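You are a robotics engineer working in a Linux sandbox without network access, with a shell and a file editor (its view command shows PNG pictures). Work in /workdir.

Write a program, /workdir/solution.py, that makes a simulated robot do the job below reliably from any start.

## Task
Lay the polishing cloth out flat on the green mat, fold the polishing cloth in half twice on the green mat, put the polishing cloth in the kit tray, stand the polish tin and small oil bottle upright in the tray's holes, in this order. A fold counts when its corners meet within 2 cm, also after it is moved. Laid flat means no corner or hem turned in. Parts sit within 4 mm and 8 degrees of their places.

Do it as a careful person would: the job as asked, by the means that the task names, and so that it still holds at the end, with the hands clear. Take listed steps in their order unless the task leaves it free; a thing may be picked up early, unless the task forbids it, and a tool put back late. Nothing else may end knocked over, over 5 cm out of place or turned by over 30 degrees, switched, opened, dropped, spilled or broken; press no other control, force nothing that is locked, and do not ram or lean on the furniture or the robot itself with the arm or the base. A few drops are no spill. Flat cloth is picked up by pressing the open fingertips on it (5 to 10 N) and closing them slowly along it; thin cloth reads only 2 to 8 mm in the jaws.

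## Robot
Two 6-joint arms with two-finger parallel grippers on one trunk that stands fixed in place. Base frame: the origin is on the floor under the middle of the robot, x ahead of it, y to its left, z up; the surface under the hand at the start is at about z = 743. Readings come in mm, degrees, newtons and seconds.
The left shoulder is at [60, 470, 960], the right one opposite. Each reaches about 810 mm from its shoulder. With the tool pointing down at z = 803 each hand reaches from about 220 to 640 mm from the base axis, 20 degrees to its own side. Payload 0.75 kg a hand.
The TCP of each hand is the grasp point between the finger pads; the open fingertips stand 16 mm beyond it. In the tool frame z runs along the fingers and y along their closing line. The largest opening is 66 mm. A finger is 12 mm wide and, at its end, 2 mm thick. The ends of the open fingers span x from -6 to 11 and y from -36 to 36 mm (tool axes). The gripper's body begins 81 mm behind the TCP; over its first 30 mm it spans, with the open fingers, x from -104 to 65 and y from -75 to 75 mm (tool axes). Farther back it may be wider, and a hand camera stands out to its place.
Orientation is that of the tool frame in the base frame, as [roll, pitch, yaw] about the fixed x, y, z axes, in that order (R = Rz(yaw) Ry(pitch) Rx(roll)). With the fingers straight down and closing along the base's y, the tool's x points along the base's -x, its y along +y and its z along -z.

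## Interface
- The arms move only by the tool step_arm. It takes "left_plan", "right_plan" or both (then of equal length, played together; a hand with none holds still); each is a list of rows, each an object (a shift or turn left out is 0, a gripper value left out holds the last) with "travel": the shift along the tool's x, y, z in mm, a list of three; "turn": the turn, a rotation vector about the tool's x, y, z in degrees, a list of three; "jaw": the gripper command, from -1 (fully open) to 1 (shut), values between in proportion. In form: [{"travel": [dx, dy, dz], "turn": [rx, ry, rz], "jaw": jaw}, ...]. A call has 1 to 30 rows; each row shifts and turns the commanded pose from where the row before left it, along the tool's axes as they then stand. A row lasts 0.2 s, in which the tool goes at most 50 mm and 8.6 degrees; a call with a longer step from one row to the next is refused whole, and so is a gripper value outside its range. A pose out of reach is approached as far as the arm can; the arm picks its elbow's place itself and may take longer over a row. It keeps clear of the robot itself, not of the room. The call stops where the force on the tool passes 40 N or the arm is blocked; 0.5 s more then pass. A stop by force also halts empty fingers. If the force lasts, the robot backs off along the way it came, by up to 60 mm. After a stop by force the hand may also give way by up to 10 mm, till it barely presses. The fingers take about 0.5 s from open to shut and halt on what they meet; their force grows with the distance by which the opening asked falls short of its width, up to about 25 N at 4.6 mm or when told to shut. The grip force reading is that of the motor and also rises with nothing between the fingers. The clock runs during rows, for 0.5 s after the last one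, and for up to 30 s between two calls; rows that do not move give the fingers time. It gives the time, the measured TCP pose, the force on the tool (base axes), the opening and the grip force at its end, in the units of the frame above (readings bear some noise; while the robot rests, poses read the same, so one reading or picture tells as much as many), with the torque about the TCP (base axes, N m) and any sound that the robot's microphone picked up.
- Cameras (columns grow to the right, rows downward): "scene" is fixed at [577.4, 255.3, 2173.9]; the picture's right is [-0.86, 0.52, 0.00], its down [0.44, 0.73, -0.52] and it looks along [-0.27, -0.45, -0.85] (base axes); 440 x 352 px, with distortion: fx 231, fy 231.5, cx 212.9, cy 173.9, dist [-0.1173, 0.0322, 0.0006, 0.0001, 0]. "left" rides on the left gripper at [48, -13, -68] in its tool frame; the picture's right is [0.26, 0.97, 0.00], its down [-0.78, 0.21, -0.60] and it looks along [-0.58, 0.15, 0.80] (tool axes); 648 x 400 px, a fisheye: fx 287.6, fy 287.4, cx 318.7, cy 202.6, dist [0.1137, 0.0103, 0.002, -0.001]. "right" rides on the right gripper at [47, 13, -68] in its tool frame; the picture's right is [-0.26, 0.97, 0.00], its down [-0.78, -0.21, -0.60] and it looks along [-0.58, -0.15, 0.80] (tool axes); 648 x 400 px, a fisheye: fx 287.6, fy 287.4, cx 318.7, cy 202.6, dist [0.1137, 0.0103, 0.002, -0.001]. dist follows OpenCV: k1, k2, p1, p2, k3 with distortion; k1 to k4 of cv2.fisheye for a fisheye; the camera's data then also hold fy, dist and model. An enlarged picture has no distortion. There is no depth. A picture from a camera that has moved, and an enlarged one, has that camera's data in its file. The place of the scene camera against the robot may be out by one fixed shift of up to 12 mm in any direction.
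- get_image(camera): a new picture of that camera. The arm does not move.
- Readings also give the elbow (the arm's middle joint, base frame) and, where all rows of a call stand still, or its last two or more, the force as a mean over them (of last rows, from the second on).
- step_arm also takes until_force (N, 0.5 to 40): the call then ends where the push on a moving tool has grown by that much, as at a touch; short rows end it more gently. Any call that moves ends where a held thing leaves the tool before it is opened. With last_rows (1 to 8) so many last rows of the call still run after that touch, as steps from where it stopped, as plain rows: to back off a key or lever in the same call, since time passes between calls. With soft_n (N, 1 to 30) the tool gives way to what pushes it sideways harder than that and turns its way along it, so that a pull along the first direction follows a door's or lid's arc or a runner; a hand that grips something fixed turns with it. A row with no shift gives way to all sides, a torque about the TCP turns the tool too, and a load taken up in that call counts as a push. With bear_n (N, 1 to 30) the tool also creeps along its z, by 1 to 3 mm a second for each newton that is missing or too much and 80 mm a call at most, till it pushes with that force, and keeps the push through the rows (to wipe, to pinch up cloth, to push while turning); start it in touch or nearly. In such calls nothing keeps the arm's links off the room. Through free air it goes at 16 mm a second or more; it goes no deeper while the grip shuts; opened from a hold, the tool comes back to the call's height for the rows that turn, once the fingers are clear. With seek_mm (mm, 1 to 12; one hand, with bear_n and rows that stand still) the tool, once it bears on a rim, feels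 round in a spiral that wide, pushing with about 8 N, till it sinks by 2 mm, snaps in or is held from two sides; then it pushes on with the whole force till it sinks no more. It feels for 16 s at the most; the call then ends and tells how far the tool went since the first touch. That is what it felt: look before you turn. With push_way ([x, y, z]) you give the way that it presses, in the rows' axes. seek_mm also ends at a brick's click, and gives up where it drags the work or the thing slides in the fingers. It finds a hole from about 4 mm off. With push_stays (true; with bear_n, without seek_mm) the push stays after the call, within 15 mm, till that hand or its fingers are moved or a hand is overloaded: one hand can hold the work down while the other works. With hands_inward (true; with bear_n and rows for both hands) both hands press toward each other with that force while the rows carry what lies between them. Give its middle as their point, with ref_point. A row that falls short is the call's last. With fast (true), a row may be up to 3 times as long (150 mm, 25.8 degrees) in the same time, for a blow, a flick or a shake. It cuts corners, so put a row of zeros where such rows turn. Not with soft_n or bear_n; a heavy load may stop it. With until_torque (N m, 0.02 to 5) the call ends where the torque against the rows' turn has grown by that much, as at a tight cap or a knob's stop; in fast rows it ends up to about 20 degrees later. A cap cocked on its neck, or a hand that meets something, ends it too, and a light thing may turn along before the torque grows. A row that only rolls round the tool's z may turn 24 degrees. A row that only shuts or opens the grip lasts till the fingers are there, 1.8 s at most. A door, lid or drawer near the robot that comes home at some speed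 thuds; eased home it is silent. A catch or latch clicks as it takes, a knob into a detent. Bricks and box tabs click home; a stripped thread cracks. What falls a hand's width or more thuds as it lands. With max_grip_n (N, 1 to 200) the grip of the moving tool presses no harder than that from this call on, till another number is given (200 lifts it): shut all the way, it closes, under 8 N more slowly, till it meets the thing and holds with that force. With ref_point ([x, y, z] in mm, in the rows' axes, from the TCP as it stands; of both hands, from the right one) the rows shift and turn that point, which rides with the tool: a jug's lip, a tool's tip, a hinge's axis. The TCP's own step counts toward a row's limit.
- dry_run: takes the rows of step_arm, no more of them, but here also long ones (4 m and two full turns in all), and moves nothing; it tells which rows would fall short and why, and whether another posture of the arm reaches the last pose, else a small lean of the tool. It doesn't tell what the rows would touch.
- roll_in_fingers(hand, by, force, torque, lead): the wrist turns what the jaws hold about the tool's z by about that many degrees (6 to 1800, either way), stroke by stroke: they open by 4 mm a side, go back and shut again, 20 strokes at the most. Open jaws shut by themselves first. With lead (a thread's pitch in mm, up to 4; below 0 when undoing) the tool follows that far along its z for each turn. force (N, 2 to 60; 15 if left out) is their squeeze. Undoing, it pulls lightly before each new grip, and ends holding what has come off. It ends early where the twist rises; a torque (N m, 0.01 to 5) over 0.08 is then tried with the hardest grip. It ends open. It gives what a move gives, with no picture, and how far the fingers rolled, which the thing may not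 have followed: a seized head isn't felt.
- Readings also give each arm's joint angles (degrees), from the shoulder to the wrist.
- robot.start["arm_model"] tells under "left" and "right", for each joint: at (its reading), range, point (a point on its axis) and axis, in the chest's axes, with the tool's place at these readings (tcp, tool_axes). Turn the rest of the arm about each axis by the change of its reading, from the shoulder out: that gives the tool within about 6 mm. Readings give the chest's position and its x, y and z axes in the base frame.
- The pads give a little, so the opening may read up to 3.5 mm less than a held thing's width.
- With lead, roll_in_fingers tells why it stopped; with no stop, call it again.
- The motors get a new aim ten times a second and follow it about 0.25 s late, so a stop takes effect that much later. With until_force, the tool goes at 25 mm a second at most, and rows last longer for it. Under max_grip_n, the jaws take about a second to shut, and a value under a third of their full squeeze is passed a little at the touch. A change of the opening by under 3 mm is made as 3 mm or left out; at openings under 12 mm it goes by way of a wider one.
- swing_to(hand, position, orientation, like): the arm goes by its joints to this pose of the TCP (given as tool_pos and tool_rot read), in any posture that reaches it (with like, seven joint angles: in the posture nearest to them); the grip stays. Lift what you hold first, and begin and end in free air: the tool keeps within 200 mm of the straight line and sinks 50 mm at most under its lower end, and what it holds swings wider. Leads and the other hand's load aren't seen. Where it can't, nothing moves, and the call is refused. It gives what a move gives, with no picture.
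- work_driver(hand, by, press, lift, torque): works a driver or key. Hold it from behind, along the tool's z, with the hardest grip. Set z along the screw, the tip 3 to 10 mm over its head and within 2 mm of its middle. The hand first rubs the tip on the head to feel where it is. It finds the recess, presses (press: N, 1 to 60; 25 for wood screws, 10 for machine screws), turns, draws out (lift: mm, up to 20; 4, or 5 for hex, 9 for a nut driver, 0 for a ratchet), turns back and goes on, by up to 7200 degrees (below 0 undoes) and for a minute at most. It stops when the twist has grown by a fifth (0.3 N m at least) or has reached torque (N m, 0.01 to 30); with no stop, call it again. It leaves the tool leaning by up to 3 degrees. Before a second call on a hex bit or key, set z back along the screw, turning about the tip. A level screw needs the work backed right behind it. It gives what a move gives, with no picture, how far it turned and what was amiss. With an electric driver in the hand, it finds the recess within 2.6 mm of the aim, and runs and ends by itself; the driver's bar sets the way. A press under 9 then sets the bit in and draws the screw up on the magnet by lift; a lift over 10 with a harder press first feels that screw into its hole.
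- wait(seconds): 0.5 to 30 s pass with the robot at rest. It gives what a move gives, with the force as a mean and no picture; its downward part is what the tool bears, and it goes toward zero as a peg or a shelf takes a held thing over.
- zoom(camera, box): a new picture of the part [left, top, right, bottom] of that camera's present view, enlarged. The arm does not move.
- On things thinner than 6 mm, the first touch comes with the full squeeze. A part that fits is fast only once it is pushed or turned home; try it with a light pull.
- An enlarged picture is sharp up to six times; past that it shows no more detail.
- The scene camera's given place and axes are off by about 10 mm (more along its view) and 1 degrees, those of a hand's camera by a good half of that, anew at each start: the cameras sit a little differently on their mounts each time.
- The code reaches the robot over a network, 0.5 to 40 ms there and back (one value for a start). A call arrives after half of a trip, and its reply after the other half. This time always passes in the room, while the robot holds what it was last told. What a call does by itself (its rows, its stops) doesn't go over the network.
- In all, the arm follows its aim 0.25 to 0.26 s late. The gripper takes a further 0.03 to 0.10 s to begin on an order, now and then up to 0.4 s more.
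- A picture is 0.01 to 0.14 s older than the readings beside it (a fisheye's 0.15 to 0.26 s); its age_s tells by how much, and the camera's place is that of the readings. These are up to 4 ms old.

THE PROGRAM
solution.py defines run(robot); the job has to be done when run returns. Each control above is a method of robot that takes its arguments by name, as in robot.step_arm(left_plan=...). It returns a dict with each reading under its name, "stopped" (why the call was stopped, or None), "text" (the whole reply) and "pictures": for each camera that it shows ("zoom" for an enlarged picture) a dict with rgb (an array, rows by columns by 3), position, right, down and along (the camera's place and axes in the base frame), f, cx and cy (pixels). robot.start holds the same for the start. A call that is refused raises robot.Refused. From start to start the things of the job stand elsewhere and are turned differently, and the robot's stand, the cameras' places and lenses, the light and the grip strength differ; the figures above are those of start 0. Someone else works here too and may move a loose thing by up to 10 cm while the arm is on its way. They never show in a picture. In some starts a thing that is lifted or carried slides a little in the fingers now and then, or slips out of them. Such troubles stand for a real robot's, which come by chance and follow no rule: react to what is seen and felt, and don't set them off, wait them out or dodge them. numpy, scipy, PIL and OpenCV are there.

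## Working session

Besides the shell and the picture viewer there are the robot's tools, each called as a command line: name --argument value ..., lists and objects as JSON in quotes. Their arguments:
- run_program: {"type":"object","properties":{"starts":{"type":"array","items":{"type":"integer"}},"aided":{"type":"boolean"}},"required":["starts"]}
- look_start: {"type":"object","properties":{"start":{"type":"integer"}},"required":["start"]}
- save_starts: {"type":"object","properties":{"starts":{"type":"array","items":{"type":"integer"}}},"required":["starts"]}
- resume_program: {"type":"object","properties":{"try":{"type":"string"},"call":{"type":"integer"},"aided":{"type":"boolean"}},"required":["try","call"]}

Start 0 reads:
clock: 0.0
left_tool_pos: [385.0, 160.4, 975.6]
left_tool_rot: [179.1, -1.0, 179.8]
left_wrist_force: [0.1, -0.2, 0.6]
left_ft_torque: [-0.02, 0.0, 0.01]
left_finger_gap: 66.0
left_grip_force: 0.0
left_joint angles: [43.6, 19.7, 0.0, 79.3, 0.0, 82.4, 43.3]
left_elbow: [173.9, 362.1, 1222.0]
right_tool_pos: [381.3, -167.3, 981.8]
right_tool_rot: [-179.1, -1.0, -179.6]
right_wrist_force: [-0.1, 0.4, 0.3]
right_ft_torque: [0.04, -0.03, 0.0]
right_finger_gap: 66.0
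right_grip_force: 0.0
right_joint angles: [43.3, 18.1, 0.0, 80.6, 0.1, 82.7, 42.8]
right_elbow: [169.0, -366.8, 1227.0]
chest position: [-0.1, 0.1, 959.9]
chest axes: [[1.0, 0.0, 0.0], [0.0, 1.0, 0.0], [0.0, 0.0, 1.0]]
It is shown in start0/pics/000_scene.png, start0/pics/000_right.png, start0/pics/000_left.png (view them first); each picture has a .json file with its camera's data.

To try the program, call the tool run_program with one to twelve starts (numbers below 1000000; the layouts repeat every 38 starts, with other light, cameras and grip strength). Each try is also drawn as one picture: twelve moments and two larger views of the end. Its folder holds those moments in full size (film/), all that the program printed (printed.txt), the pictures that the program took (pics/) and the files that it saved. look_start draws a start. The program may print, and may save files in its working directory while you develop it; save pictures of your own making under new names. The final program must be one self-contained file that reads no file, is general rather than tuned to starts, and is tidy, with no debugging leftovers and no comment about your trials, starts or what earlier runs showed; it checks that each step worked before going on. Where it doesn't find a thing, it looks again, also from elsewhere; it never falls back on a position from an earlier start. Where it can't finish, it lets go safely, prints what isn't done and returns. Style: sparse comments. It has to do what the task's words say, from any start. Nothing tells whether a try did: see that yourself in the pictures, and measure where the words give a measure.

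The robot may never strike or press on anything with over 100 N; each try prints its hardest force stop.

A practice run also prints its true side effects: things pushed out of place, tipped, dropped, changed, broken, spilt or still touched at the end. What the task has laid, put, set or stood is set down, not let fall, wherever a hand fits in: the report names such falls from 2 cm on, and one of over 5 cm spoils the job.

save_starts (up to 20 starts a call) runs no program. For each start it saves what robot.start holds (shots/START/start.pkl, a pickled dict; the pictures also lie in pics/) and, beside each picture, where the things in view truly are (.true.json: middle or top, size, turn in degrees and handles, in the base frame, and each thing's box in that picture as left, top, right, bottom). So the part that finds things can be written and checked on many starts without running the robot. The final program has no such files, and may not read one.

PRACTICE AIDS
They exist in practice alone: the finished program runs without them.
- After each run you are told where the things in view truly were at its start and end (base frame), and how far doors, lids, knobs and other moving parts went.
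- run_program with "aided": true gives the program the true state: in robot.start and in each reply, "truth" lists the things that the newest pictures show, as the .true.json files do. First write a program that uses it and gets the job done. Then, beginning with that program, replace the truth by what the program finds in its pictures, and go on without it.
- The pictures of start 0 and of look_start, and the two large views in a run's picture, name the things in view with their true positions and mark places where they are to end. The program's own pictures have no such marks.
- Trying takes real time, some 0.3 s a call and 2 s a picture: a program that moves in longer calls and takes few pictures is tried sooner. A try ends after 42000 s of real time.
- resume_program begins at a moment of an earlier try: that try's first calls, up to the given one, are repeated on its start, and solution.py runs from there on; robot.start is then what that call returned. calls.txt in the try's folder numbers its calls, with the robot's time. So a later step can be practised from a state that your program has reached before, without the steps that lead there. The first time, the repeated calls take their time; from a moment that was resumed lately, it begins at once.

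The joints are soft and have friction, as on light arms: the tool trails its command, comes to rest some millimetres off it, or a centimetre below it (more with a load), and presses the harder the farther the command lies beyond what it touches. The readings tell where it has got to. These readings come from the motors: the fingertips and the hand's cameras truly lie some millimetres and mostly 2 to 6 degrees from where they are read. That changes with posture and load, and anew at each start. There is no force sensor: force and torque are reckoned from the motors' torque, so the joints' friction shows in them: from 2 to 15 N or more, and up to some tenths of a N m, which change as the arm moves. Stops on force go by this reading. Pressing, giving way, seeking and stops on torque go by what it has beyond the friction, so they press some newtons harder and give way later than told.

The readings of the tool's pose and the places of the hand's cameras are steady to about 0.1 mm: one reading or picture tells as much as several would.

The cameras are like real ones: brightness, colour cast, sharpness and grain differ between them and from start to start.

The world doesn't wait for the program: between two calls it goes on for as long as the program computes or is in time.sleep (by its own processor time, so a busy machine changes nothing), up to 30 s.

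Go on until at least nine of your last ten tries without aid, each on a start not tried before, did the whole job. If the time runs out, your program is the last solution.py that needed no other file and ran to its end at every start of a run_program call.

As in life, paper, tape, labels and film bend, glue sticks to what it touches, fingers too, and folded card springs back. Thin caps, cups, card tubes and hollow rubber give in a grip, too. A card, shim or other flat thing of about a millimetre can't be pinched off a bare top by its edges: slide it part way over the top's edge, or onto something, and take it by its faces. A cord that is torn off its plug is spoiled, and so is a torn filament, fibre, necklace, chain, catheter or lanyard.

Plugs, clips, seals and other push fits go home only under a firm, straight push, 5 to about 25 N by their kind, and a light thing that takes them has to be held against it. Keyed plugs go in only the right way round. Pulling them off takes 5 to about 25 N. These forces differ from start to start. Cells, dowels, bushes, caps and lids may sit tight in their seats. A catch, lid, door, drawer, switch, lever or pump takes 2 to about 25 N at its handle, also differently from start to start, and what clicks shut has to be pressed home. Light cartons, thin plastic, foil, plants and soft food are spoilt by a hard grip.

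```bash
cd /workdir && ls -laR . | head -50 && cat start0/pics/*.json; nproc; free -g; python3 -c "import cv2, scipy, numpy; print(cv2.__version__, scipy.__version__, numpy.__version__)"; pip list 2>/dev/null
```

```text
.:
total 16
drwxr-xr-x  4 agent agent 4096 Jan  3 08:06 .
drwxr-xr-x 22 root  root  4096 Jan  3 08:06 ..
drwxr-xr-x  2 agent agent 4096 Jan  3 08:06 pics
drwxr-xr-x  3 agent agent 4096 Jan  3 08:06 start0

./pics:
total 8
drwxr-xr-x 2 agent agent 4096 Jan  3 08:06 .
drwxr-xr-x 4 agent agent 4096 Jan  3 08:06 ..

./start0:
total 12
drwxr-xr-x 3 agent agent 4096 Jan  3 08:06 .
drwxr-xr-x 4 agent agent 4096 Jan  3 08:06 ..
drwxr-xr-x 2 agent agent 4096 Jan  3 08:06 pics

./start0/pics:
total 932
drwxr-xr-x 2 agent agent   4096 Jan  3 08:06 .
drwxr-xr-x 3 agent agent   4096 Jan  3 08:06 ..
-rw-r--r-- 1 agent agent    270 Jan  1  1970 000_left.json
-rw-r--r-- 1 agent agent 306734 Jan  1  1970 000_left.png
-rw-r--r-- 1 agent agent    271 Jan  1  1970 000_right.json
-rw-r--r-- 1 agent agent 376786 Jan  1  1970 000_right.png
-rw-r--r-- 1 agent agent    274 Jan  1  1970 000_scene.json
-rw-r--r-- 1 agent agent 246349 Jan  1  1970 000_scene.png
{"position": [338.2, 147.4, 1044.4], "right": [-0.2524, 0.9675, 0.0197], "down": [0.7866, 0.1933, 0.5864], "along": [0.5635, 0.1635, -0.8098], "f": 287.6, "cx": 318.7, "cy": 202.6, "fy": 287.4, "dist": [0.1137, 0.0103, 0.002, -0.001], "model": "fisheye", "age_s": 0.189}{"position": [334.8, -153.2, 1050.9], "right": [0.249, 0.9683, -0.0198], "down": [0.7882, -0.1907, 0.585], "along": [0.5627, -0.1614, -0.8108], "f": 287.6, "cx": 318.7, "cy": 202.6, "fy": 287.4, "dist": [0.1137, 0.0103, 0.002, -0.001], "model": "fisheye", "age_s": 0.234}{"position": [577.4, 255.3, 2173.9], "right": [-0.8564, 0.5162, 0.0], "down": [0.4396, 0.7294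, -0.5242], "along": [-0.2706, -0.4489, -0.8516], "f": 231.0, "cx": 212.9, "cy": 173.9, "fy": 231.5, "dist": [-0.1173, 0.0322, 0.0006, 0.0001, 0], "model": "radial", "age_s": 0.096}2
               total        used        free      shared  buff/cache   available
Mem:               3           0           3           0           0           3
Swap:              0           0           0
4.12.0 1.16.1 2.3.5
```

View /workdir/start0/pics/000_scene.png

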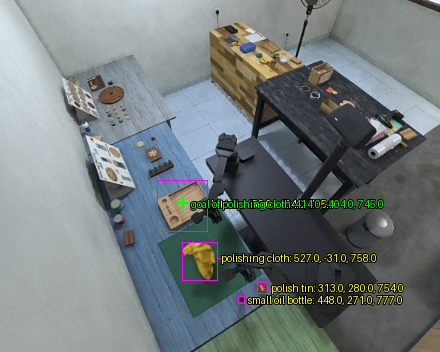

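View /workdir/start0/pics/000_left.png

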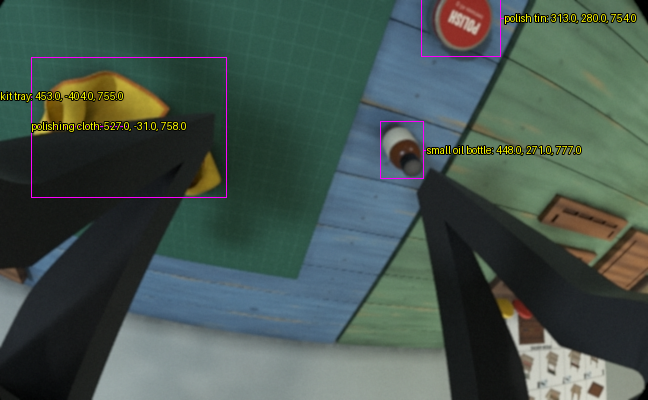

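View /workdir/start0/pics/000_right.png

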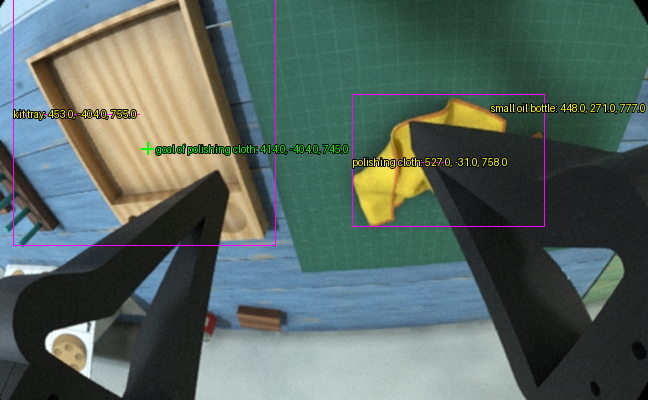

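save_starts --starts '[0,1,2,3,4,5,6,7,8,9,10,11,12,13,14,15,16,17,18,19]'

```text
shots/0: start.pkl, pics/000_scene.true.json, pics/000_right.true.json, pics/000_left.true.json
shots/1: start.pkl, pics/000_scene.true.json, pics/000_right.true.json, pics/000_left.true.json
shots/2: start.pkl, pics/000_scene.true.json, pics/000_right.true.json, pics/000_left.true.json
shots/3: start.pkl, pics/000_scene.true.json, pics/000_right.true.json, pics/000_left.true.json
shots/4: start.pkl, pics/000_scene.true.json, pics/000_right.true.json, pics/000_left.true.json
shots/5: start.pkl, pics/000_scene.true.json, pics/000_right.true.json, pics/000_left.true.json
shots/6: start.pkl, pics/000_scene.true.json, pics/000_right.true.json, pics/000_left.true.json
shots/7: start.pkl, pics/000_scene.true.json, pics/000_right.true.json, pics/000_left.true.json
shots/8: start.pkl, pics/000_scene.true.json, pics/000_right.true.json, pics/000_left.true.json
shots/9: start.pkl, pics/000_scene.true.json, pics/000_right.true.json, pics/000_left.true.json
shots/10: start.pkl, pics/000_scene.true.json, pics/000_right.true.json, pics/000_left.true.json
shots/11: start.pkl, pics/000_scene.true.json, pics/000_right.true.json, pics/000_left.true.json
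shots/12: start.pkl, pics/000_scene.true.json, pics/000_right.true.json, pics/000_left.true.json
shots/13: start.pkl, pics/000_scene.true.json, pics/000_right.true.json, pics/000_left.true.json
shots/14: start.pkl, pics/000_scene.true.json, pics/000_right.true.json, pics/000_left.true.json
shots/15: start.pkl, pics/000_scene.true.json, pics/000_right.true.json, pics/000_left.true.json
shots/16: start.pkl, pics/000_scene.true.json, pics/000_right.true.json, pics/000_left.true.json
shots/17: start.pkl, pics/000_scene.true.json, pics/000_right.true.json, pics/000_left.true.json
shots/18: start.pkl, pics/000_scene.true.json, pics/000_right.true.json, pics/000_left.true.json
shots/19: start.pkl, pics/000_scene.true.json, pics/000_right.true.json, pics/000_left.true.json
```

save_starts --starts '[20,21,22,23,24,25,26,27,28,29,30,31,32,33,34,35,36,37]'

```text
shots/20: start.pkl, pics/000_scene.true.json, pics/000_right.true.json, pics/000_left.true.json
shots/21: start.pkl, pics/000_scene.true.json, pics/000_right.true.json, pics/000_left.true.json
shots/22: start.pkl, pics/000_scene.true.json, pics/000_right.true.json, pics/000_left.true.json
shots/23: start.pkl, pics/000_scene.true.json, pics/000_right.true.json, pics/000_left.true.json
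shots/24: start.pkl, pics/000_scene.true.json, pics/000_right.true.json, pics/000_left.true.json
shots/25: start.pkl, pics/000_scene.true.json, pics/000_right.true.json, pics/000_left.true.json
shots/26: start.pkl, pics/000_scene.true.json, pics/000_right.true.json, pics/000_left.true.json
shots/27: start.pkl, pics/000_scene.true.json, pics/000_right.true.json, pics/000_left.true.json
shots/28: start.pkl, pics/000_scene.true.json, pics/000_right.true.json, pics/000_left.true.json
shots/29: start.pkl, pics/000_scene.true.json, pics/000_right.true.json, pics/000_left.true.json
shots/30: start.pkl, pics/000_scene.true.json, pics/000_right.true.json, pics/000_left.true.json
shots/31: start.pkl, pics/000_scene.true.json, pics/000_right.true.json, pics/000_left.true.json
shots/32: start.pkl, pics/000_scene.true.json, pics/000_right.true.json, pics/000_left.true.json
shots/33: start.pkl, pics/000_scene.true.json, pics/000_right.true.json, pics/000_left.true.json
shots/34: start.pkl, pics/000_scene.true.json, pics/000_right.true.json, pics/000_left.true.json
shots/35: start.pkl, pics/000_scene.true.json, pics/000_right.true.json, pics/000_left.true.json
shots/36: start.pkl, pics/000_scene.true.json, pics/000_right.true.json, pics/000_left.true.json
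shots/37: start.pkl, pics/000_scene.true.json, pics/000_right.true.json, pics/000_left.true.json
```

```bash
cd /workdir && cat shots/0/pics/000_scene.true.json; echo; cat shots/0/pics/000_right.true.json; echo; python3 -c "
import pickle, numpy as np
s=pickle.load(open('shots/0/start.pkl','rb'))
for k,v in s.items():
    if k=='pictures':
        for c,p in v.items():
            print(c,{a:(b if a!='rgb' else b.shape) for a,b in p.items()})
    else: print(k,':',v)
"; pip list 2>/dev/null; python3 --version; which gcc g++ cc clang
```

```text
{"time_s": 0.0, "things": [{"name": "polishing cloth", "centre": [527.0, -31.0, 758.0], "corners": [[610.0, -138.0, 755.0], [555.0, 87.0, 744.0], [487.0, 74.0, 751.0], [528.0, -156.0, 755.0]], "top_z": 797.0, "own_corners": [[487.0, 74.0, 751.0], [524.0, -35.0, 744.0], [611.0, -105.0, 747.0], [472.0, 26.0, 749.0]], "lies_open": 0.24, "box": [182, 242, 217, 280]}, {"name": "green mat", "top": [493.0, -19.0, 743.0], "size": [476.0, 456.0], "yaw": -90.0}, {"name": "kit tray", "top": [414.0, -404.0, 745.0], "size": [220.0, 220.0], "yaw": -90.0}, {"name": "polish tin", "centre": [313.0, 280.0, 754.0], "size": [55.0, 55.0, 28.0], "yaw": -92.0, "tilt": 0, "foot_top_z": [740.0, 768.0], "box": [257, 282, 267, 293]}, {"name": "small oil bottle", "centre": [448.0, 271.0, 777.0], "size": [32.0, 32.0, 75.0], "yaw": 172.0, "tilt": 0, "foot_top_z": [740.0, 815.0], "box": [238, 296, 244, 303]}, {"name": "kit tray", "centre": [453.0, -404.0, 755.0], "size": [232.0, 310.0, 30.0], "yaw": -90.0, "tilt": 0, "foot_top_z": [740.0, 770.0], "box": [157, 180, 207, 231]}]}
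{"time_s": 0.0, "things": [{"name": "polishing cloth", "centre": [527.0, -31.0, 758.0], "corners": [[610.0, -138.0, 755.0], [555.0, 87.0, 744.0], [487.0, 74.0, 751.0], [528.0, -156.0, 755.0]], "top_z": 797.0, "own_corners": [[487.0, 74.0, 751.0], [524.0, -35.0, 744.0], [611.0, -105.0, 747.0], [472.0, 26.0, 749.0]], "lies_open": 0.24, "box": [352, 94, 544, 226]}, {"name": "green mat", "top": [493.0, -19.0, 743.0], "size": [476.0, 456.0], "yaw": -90.0}, {"name": "kit tray", "top": [414.0, -404.0, 745.0], "size": [220.0, 220.0], "yaw": -90.0}, {"name": "polish tin", "centre": [313.0, 280.0, 754.0], "size": [55.0, 55.0, 28.0], "yaw": -92.0, "tilt": 0, "foot_top_z": [740.0, 768.0]}, {"name": "small oil bottle", "centre": [448.0, 271.0, 777.0], "size": [32.0, 32.0, 75.0], "yaw": 172.0, "tilt": 0, "foot_top_z": [740.0, 815.0], "box": [650, 83, 695, 129]}, {"name": "kit tray", "centre": [453.0, -404.0, 755.0], "size": [232.0, 310.0, 30.0], "yaw": -90.0, "tilt": 0, "foot_top_z": [740.0, 770.0], "box": [13, -18, 275, 245]}]}
stopped : None
text : clock: 0.0
left_tool_pos: [385.0, 160.4, 975.6]
left_tool_rot: [179.1, -1.0, 179.8]
left_wrist_force: [0.1, -0.2, 0.6]
left_ft_torque: [-0.02, 0.0, 0.01]
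left_finger_gap: 66.0
left_grip_force: 0.0
left_joint angles: [43.6, 19.7, 0.0, 79.3, 0.0, 82.4, 43.3]
left_elbow: [173.9, 362.1, 1222.0]
right_tool_pos: [381.3, -167.3, 981.8]
right_tool_rot: [-179.1, -1.0, -179.6]
right_wrist_force: [-0.1, 0.4, 0.3]
right_ft_torque: [0.04, -0.03, 0.0]
right_finger_gap: 66.0
right_grip_force: 0.0
right_joint angles: [43.3, 18.1, 0.0, 80.6, 0.1, 82.7, 42.8]
right_elbow: [169.0, -366.8, 1227.0]
chest position: [-0.1, 0.1, 959.9]
chest axes: [[1.0, 0.0, 0.0], [0.0, 1.0, 0.0], [0.0, 0.0, 1.0]]
clock : 0.0
left_tool_pos : [385.0, 160.4, 975.6]
left_tool_rot : [179.1, -1.0, 179.8]
left_wrist_force : [0.1, -0.2, 0.6]
left_ft_torque : [-0.02, 0.0, 0.01]
left_finger_gap : 66.0
left_grip_force : 0.0
left_joint angles : [43.6, 19.7, 0.0, 79.3, 0.0, 82.4, 43.3]
left_elbow : [173.9, 362.1, 1222.0]
right_tool_pos : [381.3, -167.3, 981.8]
right_tool_rot : [-179.1, -1.0, -179.6]
right_wrist_force : [-0.1, 0.4, 0.3]
right_ft_torque : [0.04, -0.03, 0.0]
right_finger_gap : 66.0
right_grip_force : 0.0
right_joint angles : [43.3, 18.1, 0.0, 80.6, 0.1, 82.7, 42.8]
right_elbow : [169.0, -366.8, 1227.0]
chest position : [-0.1, 0.1, 959.9]
chest axes : [[1.0, 0.0, 0.0], [0.0, 1.0, 0.0], [0.0, 0.0, 1.0]]
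scene {'position': array([ 577.4,  255.3, 2173.9]), 'right': array([-0.8564,  0.5162,  0.    ]), 'down': array([ 0.4396,  0.7294, -0.5242]), 'along': array([-0.2706, -0.4489, -0.8516]), 'f': 231.0, 'cx': 212.9, 'cy': 173.9, 'fy': 231.5, 'dist': array([-1.173e-01,  3.220e-02,  6.000e-04,  1.000e-04,  0.000e+00]), 'model': 'radial', 'age_s': 0.096, 'rgb': (352, 440, 3)}
right {'position': array([ 334.8, -153.2, 1050.9]), 'right': array([ 0.249 ,  0.9683, -0.0198]), 'down': array([ 0.7882, -0.1907,  0.585 ]), 'along': array([ 0.5627, -0.1614, -0.8108]), 'f': 287.6, 'cx': 318.7, 'cy': 202.6, 'fy': 287.4, 'dist': array([ 0.1137,  0.0103,  0.002 , -0.001 ]), 'model': 'fisheye', 'age_s': 0.234, 'rgb': (400, 648, 3)}
left {'position': array([ 338.2,  147.4, 1044.4]), 'right': array([-0.2524,  0.9675,  0.0197]), 'down': array([0.7866, 0.1933, 0.5864]), 'along': array([ 0.5635,  0.1635, -0.8098]), 'f': 287.6, 'cx': 318.7, 'cy': 202.6, 'fy': 287.4, 'dist': array([ 0.1137,  0.0103,  0.002 , -0.001 ]), 'model': 'fisheye', 'age_s': 0.189, 'rgb': (400, 648, 3)}
arm_model : {'left': {'at': [43.59, 19.71, 0.0, 79.28, 0.04, 82.35, 43.33], 'range': [[-175.0, 175.0], [-104.0, 70.0], [0.0, 0.0], [2.0, 178.0], [-175.0, 175.0], [-105.0, 126.0], [-175.0, 175.0]], 'point': [[60.0, 470.0, -48.1], [60.0, 470.0, 0.0], [60.0, 470.0, 0.0], [173.9, 361.6, 262.3], [317.0, 225.4, 231.1], [388.5, 157.3, 215.4], [386.7, 158.9, 110.7]], 'axis': [[0.0, 0.0, -1.0], [0.6895, 0.7243, 0.0], [0.0, 0.0, 0.0], [0.6895, 0.7243, 0.0], [-0.7154, 0.681, 0.1564], [0.6894, 0.7244, -0.0008], [0.0176, -0.0157, 0.9997]], 'slides': [False, False, False, False, False, False, False], 'tcp': [385.1, 160.4, 15.7], 'tool_axes': [[-0.9999, 0.0035, 0.0168], [0.0038, 0.9999, 0.0156], [-0.0168, 0.0157, -0.9997]]}, 'right': {'at': [43.27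, 18.07, 0.0, 80.59, 0.07, 82.75, 42.82], 'range': [[-175.0, 175.0], [-104.0, 70.0], [0.0, 0.0], [2.0, 178.0], [-175.0, 175.0], [-105.0, 126.0], [-175.0, 175.0]], 'point': [[60.0, -470.0, -48.0], [60.0, -470.0, 0.0], [60.0, -470.0, 0.0], [169.0, -367.4, 266.7], [313.0, -231.9, 236.6], [385.0, -164.1, 221.5], [383.0, -165.8, 116.8]], 'axis': [[0.0, 0.0, 1.0], [-0.6854, 0.7282, 0.0], [0.0, 0.0, 0.0], [-0.6854, 0.7282, 0.0], [0.7199, 0.6776, -0.1506], [-0.6853, 0.7283, 0.0013], [-0.0188, -0.0159, -0.9997]], 'slides': [False, False, False, False, False, False, False], 'tcp': [381.3, -167.3, 21.9], 'tool_axes': [[-0.9998, -0.0067, 0.0181], [-0.0069, 0.9999, -0.0158], [-0.018, -0.0159, -0.9997]]}}
Python 3.13.15which: no gcc in (/usr/local/sbin:/usr/local/bin:/usr/sbin:/usr/bin:/sbin:/bin)
which: no g++ in (/usr/local/sbin:/usr/local/bin:/usr/sbin:/usr/bin:/sbin:/bin)
which: no cc in (/usr/local/sbin:/usr/local/bin:/usr/sbin:/usr/bin:/sbin:/bin)
which: no clang in (/usr/local/sbin:/usr/local/bin:/usr/sbin:/usr/bin:/sbin:/bin)
```

look_start --start 1

```text
clock: 0.0
left_tool_pos: [289.9, 751.9, 1072.4]
left_tool_rot: [-178.8, -0.9, -179.8]
left_wrist_force: [0.3, -0.5, 0.3]
left_ft_torque: [-0.04, -0.02, 0.01]
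left_finger_gap: 65.9
left_grip_force: 0.1
left_joint angles: [-50.8, 1.9, 0.0, 85.4, 0.0, 94.2, -50.7]
left_elbow: [104.0, 524.1, 1258.0]
right_tool_pos: [278.1, -76.0, 1057.8]
right_tool_rot: [-178.9, -0.5, -179.8]
right_wrist_force: [-0.1, -0.3, -1.1]
right_ft_torque: [0.01, -0.01, -0.02]
right_finger_gap: 65.9
right_grip_force: 0.0
right_joint angles: [61.1, 19.6, 0.0, 63.7, 0.0, 97.9, 60.8]
right_elbow: [136.2, -333.1, 1223.0]
chest position: [-0.0, 0.2, 960.0]
chest axes: [[1.0, -0.0002, 0.0], [0.0002, 1.0, 0.0], [0.0, 0.0, 1.0]]
pictures: runs/003_start1/pics/000_scene.png, runs/003_start1/pics/000_right.png, runs/003_start1/pics/000_left.png
```

```bash
cd /workdir && cat > summ.py <<'E'
import pickle, json, numpy as np
for i in range(38):
    s=pickle.load(open(f'shots/{i}/start.pkl','rb'))
    T={}
    for c in ['scene','left','right']:
        for t in json.load(open(f'shots/{i}/pics/000_{c}.true.json'))['things']:
            T[t['name']+('_top' if 'top' in t else '')]=t
    print('==',i,'L',s['left_tool_pos'],'R',s['right_tool_pos'],'chest',s['chest position'],'sh',s['arm_model']['left']['point'][1],'scene',s['pictures']['scene']['position'],s['pictures']['scene']['rgb'].shape,s['pictures']['scene']['f'],s['pictures']['left']['rgb'].shape,s['pictures']['left']['f'],s['pictures']['left'].get('model'))
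    for k,t in T.items():
        print('   ',k,{a:b for a,b in t.items() if a not in('name','box','corners')})
E
python3 summ.py | sed 's/\.0//g' | head -120
```

```text
== 0 L [385, 160.4, 975.6] R [381.3, -167.3, 981.8] chest [-0.1, 0.1, 959.9] sh [60, 470, 0] scene [ 577.4  255.3 2173.9] (352, 440, 3) 231 (400, 648, 3) 287.6 fisheye
    polishing cloth {'centre': [527, -31, 758], 'top_z': 797, 'own_corners': [[487, 74, 751], [524, -35, 744], [611, -105, 747], [472, 26, 749]], 'lies_open': 0.24}
    green mat_top {'top': [493, -19, 743], 'size': [476, 456], 'yaw': -90}
    kit tray_top {'top': [414, -404, 745], 'size': [220, 220], 'yaw': -90}
    polish tin {'centre': [313, 280, 754], 'size': [55, 55, 28], 'yaw': -92, 'tilt': 0, 'foot_top_z': [740, 768]}
    small oil bottle {'centre': [448, 271, 777], 'size': [32, 32, 75], 'yaw': 172, 'tilt': 0, 'foot_top_z': [740, 815]}
    kit tray {'centre': [453, -404, 755], 'size': [232, 310, 30], 'yaw': -90, 'tilt': 0, 'foot_top_z': [740, 770]}
== 1 L [289.9, 751.9, 1072.4] R [278.1, -76, 1057.8] chest [-0, 0.2, 960] sh [60, 470, 0] scene [ 343.5  818.  2157.1] (352, 440, 3) 276.7 (400, 648, 3) 287.6 fisheye
    polishing cloth {'centre': [370, 15, 760], 'top_z': 799, 'own_corners': [[332, 120, 744], [368, 17, 744], [432, -127, 744], [307, 67, 744]], 'lies_open': 0.27}
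    green mat_top {'top': [393, 81, 743], 'size': [476, 456], 'yaw': -90}
    kit tray_top {'top': [314, -304, 745], 'size': [220, 220], 'yaw': -90}
    polish tin {'centre': [351, 391, 754], 'size': [55, 55, 28], 'yaw': -119, 'tilt': 0, 'foot_top_z': [740, 768]}
    small oil bottle {'centre': [595, 386, 777], 'size': [32, 32, 75], 'yaw': -56, 'tilt': 0, 'foot_top_z': [740, 815]}
    four-slot shelf {'centre': [383, 780, 746], 'size': [236, 52, 12], 'yaw': -90, 'tilt': 0, 'foot_top_z': [740, 752]}
    three-slot shelf {'centre': [473, 780, 746], 'size': [236, 52, 12], 'yaw': -90, 'tilt': 0, 'foot_top_z': [740, 752]}
    kit tray {'centre': [353, -304, 755], 'size': [232, 310, 30], 'yaw': -90, 'tilt': 0, 'foot_top_z': [740, 770]}
    sample fob {'centre': [554, 719, 760], 'size': [42, 8, 20], 'yaw': -90, 'tilt': 0, 'foot_top_z': [750, 770]}
    yellow sample disc {'centre': [602, 731, 773], 'size': [50, 50, 6], 'yaw': -90, 'tilt': 90, 'foot_top_z': [747, 799]}
    red sample disc {'centre': [602, 789, 773], 'size': [50, 50, 6], 'yaw': -90, 'tilt': 90, 'foot_top_z': [747, 799]}
    sample holder {'centre': [578, 790, 748], 'size': [210, 85, 16], 'yaw': -90, 'tilt': 0, 'foot_top_z': [740, 756]}
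== 2 L [318.8, 154.5, 1060.1] R [332.6, -117.7, 1031.1] chest [-0.1, -0.1, 960] sh [60, 470, 0] scene [ 482.9  296.7 2208.2] (352, 440, 3) 228.6 (400, 648, 3) 287.6 fisheye
    polishing cloth {'centre': [461, 38, 761], 'top_z': 813, 'own_corners': [[397, 115, 745], [430, 17, 744], [559, -60, 744], [391, 71, 749]], 'lies_open': 0.19}
    green mat_top {'top': [443, 31, 743], 'size': [476, 456], 'yaw': -90}
    kit tray_top {'top': [364, -354, 745], 'size': [220, 220], 'yaw': -90}
    polish tin {'centre': [328, 341, 754], 'size': [55, 55, 28], 'yaw': 94, 'tilt': 0, 'foot_top_z': [740, 768]}
    small oil bottle {'centre': [399, 339, 777], 'size': [32, 32, 75], 'yaw': 99, 'tilt': 0, 'foot_top_z': [740, 815]}
    kit tray {'centre': [403, -354, 755], 'size': [232, 310, 30], 'yaw': -90, 'tilt': 0, 'foot_top_z': [740, 770]}
== 3 L [381.3, 243.8, 1021.2] R [349, -34.8, 951.3] chest [-0, 0, 960.2] sh [60, 470, 0] scene [ 554.   447.4 2103.6] (352, 440, 3) 222.1 (400, 648, 3) 287.6 fisheye
    polishing cloth {'centre': [380, 110, 761], 'top_z': 796, 'own_corners': [[317, 189, 744], [388, 115, 744], [488, 10, 744], [319, 130, 748]], 'lies_open': 0.21}
    green mat_top {'top': [443, 131, 743], 'size': [476, 456], 'yaw': -90}
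    kit tray_top {'top': [364, -254, 745], 'size': [220, 220], 'yaw': -90}
    polish tin {'centre': [497, 422, 754], 'size': [55, 55, 28], 'yaw': 90, 'tilt': 0, 'foot_top_z': [740, 768]}
    small oil bottle {'centre': [262, 423, 777], 'size': [32, 32, 75], 'yaw': -114, 'tilt': 0, 'foot_top_z': [740, 815]}
    kit tray {'centre': [403, -254, 755], 'size': [232, 310, 30], 'yaw': -90, 'tilt': 0, 'foot_top_z': [740, 770]}
== 4 L [324.7, 140.5, 1022.3] R [346.9, -234, 1082] chest [0, -0.1, 960] sh [60, 470, 0] scene [ 576.   630.8 1768.7] (352, 440, 3) 283.1 (400, 648, 3) 287.6 fisheye
    polishing cloth {'centre': [576, -12, 758], 'top_z': 803, 'own_corners': [[541, 92, 748], [565, -12, 744], [678, -125, 745], [504, 33, 744]], 'lies_open': 0.26}
    green mat_top {'top': [493, -19, 743], 'size': [476, 456], 'yaw': -90}
    kit tray_top {'top': [414, -404, 745], 'size': [220, 220], 'yaw': -90}
    polish tin {'centre': [419, 273, 754], 'size': [55, 55, 28], 'yaw': 114, 'tilt': 0, 'foot_top_z': [740, 768]}
    small oil bottle {'centre': [293, 301, 777], 'size': [32, 32, 75], 'yaw': 128, 'tilt': 0, 'foot_top_z': [740, 815]}
    kit tray {'centre': [453, -404, 755], 'size': [232, 310, 30], 'yaw': -90, 'tilt': 0, 'foot_top_z': [740, 770]}
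== 5 L [331.9, 123.4, 1020.8] R [371.3, -190, 1015.8] chest [-0.1, 0.2, 959.8] sh [60, 470, 0] scene [  498.1 -1439.1  2324.6] (352, 440, 3) 237.5 (400, 648, 3) 287.6 fisheye
    polishing cloth {'centre': [582, -43, 759], 'top_z': 793, 'own_corners': [[525, 72, 744], [584, -44, 744], [669, -143, 744], [479, -66, 744]], 'lies_open': 0.3}
    green mat_top {'top': [493, -19, 743], 'size': [476, 456], 'yaw': -90}
    kit tray_top {'top': [414, -404, 745], 'size': [220, 220], 'yaw': -90}
    polish tin {'centre': [427, 292, 754], 'size': [55, 55, 28], 'yaw': 145, 'tilt': 0, 'foot_top_z': [740, 768]}
    small oil bottle {'centre': [528, 276, 777], 'size': [32, 32, 75], 'yaw': 164, 'tilt': 0, 'foot_top_z': [740, 815]}
    kit tray {'centre': [453, -404, 755], 'size': [232, 310, 30], 'yaw': -90, 'tilt': 0, 'foot_top_z': [740, 770]}
== 6 L [427.4, 359.1, 1018.5] R [286.7, -25.8, 1048] chest [-0, -0.1, 960.1] sh [60, 470, 0] scene [  633.6 -1177.4  2292.6] (352, 440, 3) 240.9 (400, 648, 3) 287.6 fisheye
    polishing cloth {'centre': [494, 169, 757], 'top_z': 789, 'own_corners': [[416, 234, 744], [474, 151, 744], [638, 131, 747], [410, 172, 744]], 'lies_open': 0.25}
    green mat_top {'top': [443, 131, 743], 'size': [476, 456], 'yaw': -90}
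    kit tray_top {'top': [364, -254, 745], 'size': [220, 220], 'yaw': -90}
    polish tin {'centre': [304, 443, 754], 'size': [55, 55, 28], 'yaw': -39, 'tilt': 0, 'foot_top_z': [740, 768]}
    small oil bottle {'centre': [390, 459, 777], 'size': [32, 32, 75], 'yaw': -9, 'tilt': 0, 'foot_top_z': [740, 815]}
    kit tray {'centre': [403, -254, 755], 'size': [232, 310, 30], 'yaw': -90, 'tilt': 0, 'foot_top_z': [740, 770]}
== 7 L [283.1, 59.8, 1049] R [382.9, -327.1, 1032.9] chest [0.1, -0.2, 960] sh [60, 470, 0] scene [ 421.1  662.3 1757.7] (352, 440, 3) 276 (400, 648, 3) 287.6 fisheye
    polishing cloth {'centre': [419, -140, 759], 'top_z': 796, 'own_corners': [[383, -40, 744], [418, -135, 744], [520, -235, 744], [349, -121, 744]], 'lies_open': 0.27}
    green mat_top {'top': [393, -69, 743], 'size': [476, 456], 'yaw': -90}
    kit tray_top {'top': [314, -454, 745], 'size': [220, 220], 'yaw': -90}
    polish tin {'centre': [251, 242, 754], 'size': [55, 55, 28], 'yaw': 137, 'tilt': 0, 'foot_top_z': [740, 768]}
    small oil bottle {'centre': [504, 246, 777], 'size': [32, 32, 75], 'yaw': 69, 'tilt': 0, 'foot_top_z': [740, 815]}
    kit tray {'centre': [353, -454, 755], 'size': [232, 310, 30], 'yaw': -90, 'tilt': 0, 'foot_top_z': [740, 770]}
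== 8 L [367.3, 199.5, 1040.9] R [329.9, -124.4, 1046.9] chest [0.1, 0.1, 960] sh [60, 470, 0] scene [ 704.6  322.9 2031.6] (352, 440, 3) 210.4 (400, 648, 3) 287.6 fisheye
    polishing cloth {'centre': [484, -50, 760], 'top_z': 795, 'own_corners': [[455, 39, 744], [505, -62, 744], [557, -161, 744], [366, -62, 744]], 'lies_open': 0.26}
    green mat_top {'top': [443, 31, 743], 'size': [476, 456], 'yaw': -90}
    kit tray_top {'top': [364, -354, 745], 'size': [220, 220], 'yaw': -90}
    polish tin {'centre': [623, 334, 754], 'size': [55, 55, 28], 'yaw': 159, 'tilt': 0, 'foot_top_z': [740, 768]}
    small oil bottle {'centre': [382, 341, 777], 'size': [32, 32, 75], 'yaw': 97, 'tilt': 0, 'foot_top_z': [740, 815]}
    kit tray {'centre': [403, -354, 755], 'size': [232, 310, 30], 'yaw': -90, 'tilt': 0, 'foot_top_z': [740, 770]}
== 9 L [373.2, 187.3, 999.8] R [383.8, -161.5, 953.2] chest [-0.1, -0, 959.8] sh [60, 470, 0] scene [ 710.1  116.1 2167.8] (352, 440, 3) 256.5 (400, 648, 3) 287.6 fisheye
    polishing cloth {'centre': [453, 56, 759], 'top_z': 794, 'own_corners': [[372, 121, 744], [456, 43, 744], [599, 23, 753], [383, 73, 768]], 'lies_open': 0.25}
    green mat_top {'top': [443, 31, 743], 'size': [476, 456], 'yaw': -90}
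    kit tray_top {'top': [364, -354, 745], 'size': [220, 220], 'yaw': -90}
    polish tin {'centre': [422, 354, 754], 'size': [55, 55, 28], 'yaw': -35, 'tilt': 0, 'foot_top_z': [740, 768]}
    small oil bottle {'centre': [260, 338, 777], 'size': [32, 32, 75], 'yaw': 52, 'tilt': 0, 'foot_top_z': [740, 815]}
    kit tray {'centre': [403, -354, 755], 'size': [232, 310, 30], 'yaw': -90, 'tilt': 0, 'foot_top_z': [740, 770]}
== 10 L [343.2, 81.7, 1039.4] R [313.7, -164, 1038.4] chest [0.3, -0.1, 960.3] sh [60, 470, 0] scene [ 493.6  659.7 1767.5] (352, 440, 3) 266.3 (400, 648, 3) 287.6 fisheye
    polishing cloth {'centre': [373, -40, 757], 'top_z': 796, 'own_corners': [[345, 59, 753], [378, -47, 744], [452, -190, 747], [308, 12, 744]], 'lies_open': 0.27}
    green mat_top {'top': [393, -19, 743], 'size': [476, 456], 'yaw': -90}
    kit tray_top {'top': [314, -404, 745], 'size': [220, 220], 'yaw': -90}
    polish tin {'centre': [247, 307, 754], 'size': [55, 55, 28], 'yaw': 86, 'tilt': 0, 'foot_top_z': [740, 768]}
    small oil bottle {'centre': [528, 299, 777], 'size': [32, 32, 75], 'yaw': 171, 'tilt': 0, 'foot_top_z': [740, 815]}
    kit tray {'centre': [353, -404, 755], 'size': [232, 310, 30], 'yaw': -90, 'tilt': 0, 'foot_top_z': [740, 770]}
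== 11 L [260.6, 126.9, 1072.1] R [333.3, -115.4, 1000] chest [-0.1, -0.2, 960] sh [60, 470, 0] scene [ 668.4  301.3 2008. ] (352, 440, 3) 241.2 (400, 648, 3) 287.6 fisheye
    polishing cloth {'centre': [401, -46, 757], 'top_z': 792, 'own_corners': [[327, 48, 744], [412, -49, 744], [512, -138, 744], [331, -57, 744]], 'lies_open': 0.27}
    green mat_top {'top': [393, 31, 743], 'size': [476, 456], 'yaw': -90}
    kit tray_top {'top': [314, -354, 745], 'size': [220, 220], 'yaw': -90}
    polish tin {'centre': [355, 324, 754], 'size': [55, 55, 28], 'yaw': 81, 'tilt': 0, 'foot_top_z': [740, 768]}
    small oil bottle {'centre': [434, 327, 777], 'size': [32, 32, 75], 'yaw': 94, 'tilt': 0, 'foot_top_z': [740, 815]}
    kit tray {'centre': [353, -354, 755], 'size': [232, 310, 30], 'yaw': -90, 'tilt': 0, 'foot_top_z': [740, 770]}
== 12 L [369.5, 195.2, 1020.8] R [332.2, -117, 1014.3] chest [-0.1, 0, 960.1] sh [60, 470, 0] scene [ 638.4  608.4 1762.9] (352, 440, 3) 279.9 (400, 648, 3) 287.6 fisheye
    polishing cloth {'centre': [404, 44, 758], 'top_z': 790, 'own_corners': [[326, 115, 744], [419, 52, 744], [518, -32, 744], [330, 56, 744]], 'lies_open': 0.25}
    green mat_top {'top': [443, 31, 743], 'size': [476, 456], 'yaw': -90}
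    kit tray_top {'top': [364, -354, 745], 'size': [220, 220], 'yaw': -90}
    polish tin {'centre': [287, 343, 754], 'size': [55, 55, 28], 'yaw': -78, 'tilt': 0, 'foot_top_z': [740, 768]}
    small oil bottle {'centre': [356, 351, 777], 'size': [32, 32, 75], 'yaw': 80, 'tilt': 0, 'foot_top_z': [740, 815]}
    kit tray {'centre': [403, -354, 755], 'size': [232, 310, 30], 'yaw': -90, 'tilt': 0, 'foot_top_z': [740, 770]}
== 13 L [342.5, 84.8, 1003.9] R [448.5, -318.1, 988.7] chest [-0.1, -0.1, 960] sh [60, 470, 0] scene [-474.7  833.2 1820.6] (352, 440, 3) 256.9 (400, 648, 3) 287.6 fisheye
    polishing cloth {'centre': [407, -146, 760], 'top_z': 802, 'own_corners': [[326, -82, 744], [421, -142, 744], [540, -179, 744], [332, -149, 744]], 'lies_open': 0.22}
    green mat_top {'top': [393, -69, 743], 'size': [476, 456], 'yaw': -90}
    kit tray_top {'top': [314, -454, 745], 'size': [220, 220], 'yaw': -90}
    polish tin {'centre': [275, 218, 754], 'size': [55, 55, 28], 'yaw': -99, 'tilt': 0, 'foot_top_z': [740, 768]}
    small oil bottle {'centre': [470, 242, 777], 'size': [32, 32, 75], 'yaw': -6, 'tilt': 0, 'foot_top_z': [740, 815]}
    kit tray {'centre': [353, -454, 755], 'size': [232, 310, 30], 'yaw': -90, 'tilt': 0, 'foot_top_z': [740, 770]}
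    teak offcut {'centre': [768, -429, 751], 'size': [90, 60, 22], 'yaw': -102, 'tilt': 0, 'foot_top_z': [740, 762]}
== 14 L [277.1, 82.2, 1062] R [379.7, -225.1, 1000.6] chest [-0.2, -0, 959.9] sh [60, 470, 0] scene [ 667.4  153.6 2113.2] (352, 440, 3) 214.7 (400, 648, 3) 287.6 fisheye
    polishing cloth {'centre': [422, -79, 758], 'top_z': 796, 'own_corners': [[333, -19, 744], [397, -102, 744], [575, -129, 744], [355, -93, 744]], 'lies_open': 0.25}
    green mat_top {'top': [393, -19, 743], 'size': [476, 456], 'yaw': -90}
    kit tray_top {'top': [314, -404, 745], 'size': [220, 220], 'yaw': -90}
    polish tin {'centre': [271, 295, 754], 'size': [55, 55, 28], 'yaw': -60, 'tilt': 0, 'foot_top_z': [740, 768]}
    small oil bottle {'centre': [562, 282, 777], 'size': [32, 32, 75], 'yaw': 4, 'tilt': 0, 'foot_top_z': [740, 815]}
    kit tray {'centre': [353, -404, 755], 'size': [232, 310, 30], 'yaw': -90, 'tilt': 0, 'foot_top_z': [740, 770]}
== 15 L [389.3, 149.8, 972.9] R [374.5, -183.4, 982.3] chest [-0.1, -0.1, 960] sh [60, 470, 0] scene [ 645.5 -244.5 2314.6] (352, 440, 3) 253.9 (400, 648, 3) 287.6 fisheye
    polishing cloth {'centre': [359, -53, 759], 'top_z': 793, 'own_corners': [[310, 44, 744], [345, -56, 744], [479, -162, 762], [290, -12, 744]], 'lies_open': 0.23}
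    green mat_top {'top': [393, 31, 743], 'size': [476, 456], 'yaw': -90}
    kit tray_top {'top': [314, -354, 745], 'size': [220, 220], 'yaw': -90}
    polish tin {'centre': [385, 322, 754], 'size': [55, 55, 28], 'yaw': 93, 'tilt': 0, 'foot_top_z': [740, 768]}
    small oil bottle {'centre': [468, 334, 777], 'size': [32, 32, 75], 'yaw': 93, 'tilt': 0, 'foot_top_z': [740, 815]}
    kit tray {'centre': [353, -354, 755], 'size': [232, 310, 30], 'yaw': -90, 'tilt': 0, 'foot_top_z': [740, 770]}
== 16 L [268, 110.8, 1069.5] R [318, -153.8, 1038.6] chest [0.1, -0.1, 960.2] sh [60, 470, 0] scene [ 706.   162.9 2121.6] (352, 440, 3) 257.7 (400, 648, 3) 287.6 fisheyeTraceback (most recent call last):
  File "/workdir/summ.py", line 8, in <module>
    print('==',i,'L',s['left_tool_pos'],'R',s['right_tool_pos'],'chest',s['chest position'],'sh',s['arm_model']['left']['point'][1],'scene',s['pictures']['scene']['position'],s['pictures']['scene']['rgb'].shape,s['pictures']['scene']['f'],s['pictures']['left']['rgb'].shape,s['pictures']['left']['f'],s['pictures']['left'].get('model'))
    ~~~~~^^^^^^^^^^^^^^^^^^^^^^^^^^^^^^^^^^^^^^^^^^^^^^^^^^^^^^^^^^^^^^^^^^^^^^^^^^^^^^^^^^^^^^^^^^^^^^^^^^^^^^^^^^^^^^^^^^^^^^^^^^^^^^^^^^^^^^^^^^^^^^^^^^^^^^^^^^^^^^^^^^^^^^^^^^^^^^^^^^^^^^^^^^^^^^^^^^^^^^^^^^^^^^^^^^^^^^^^^^^^^^^^^^^^^^^^^^^^^^^^^^^^^^^^^^^^^^^^^^^^^^^^^^^^^^^^^^^^^^^^^^^^^^^^^^^^^^^^^^^^^^^^^^^^^^^^^^^^^^^^^^^^^^^
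BrokenPipeError: [Errno 32] Broken pipe
```

```bash
cd /workdir && cat > mont.py <<'E'
import pickle, numpy as np, cv2, sys
def mont(ims, cols, w, h, labels=None):
    rows=(len(ims)+cols-1)//cols
    out=np.zeros((rows*h,cols*w,3),np.uint8)
    for i,im in enumerate(ims):
        s=min(w/im.shape[1],h/im.shape[0])
        r=cv2.resize(im,(int(im.shape[1]*s),int(im.shape[0]*s)),interpolation=cv2.INTER_AREA if s<1 else cv2.INTER_CUBIC)
        y,x=(i//cols)*h,(i%cols)*w
        out[y:y+r.shape[0],x:x+r.shape[1]]=r
        if labels: cv2.putText(out,str(labels[i]),(x+3,y+14),0,0.5,(255,0,255),1,cv2.LINE_AA)
    return out
if __name__=='__main__':
    S=[pickle.load(open(f'shots/{i}/start.pkl','rb')) for i in range(38)]
    cv2.imwrite('pics/m_scene0.png',mont([s['pictures']['scene']['rgb'][...,::-1] for s in S[:20]],5,400,300,list(range(20))))
    cv2.imwrite('pics/m_scene1.png',mont([s['pictures']['scene']['rgb'][...,::-1] for s in S[20:]],5,400,300,list(range(20,38))))
    cv2.imwrite('pics/m_right0.png',mont([s['pictures']['right']['rgb'][...,::-1] for s in S[:20]],5,400,260,list(range(20))))
E
python3 mont.py
```

```text
(no output)
```

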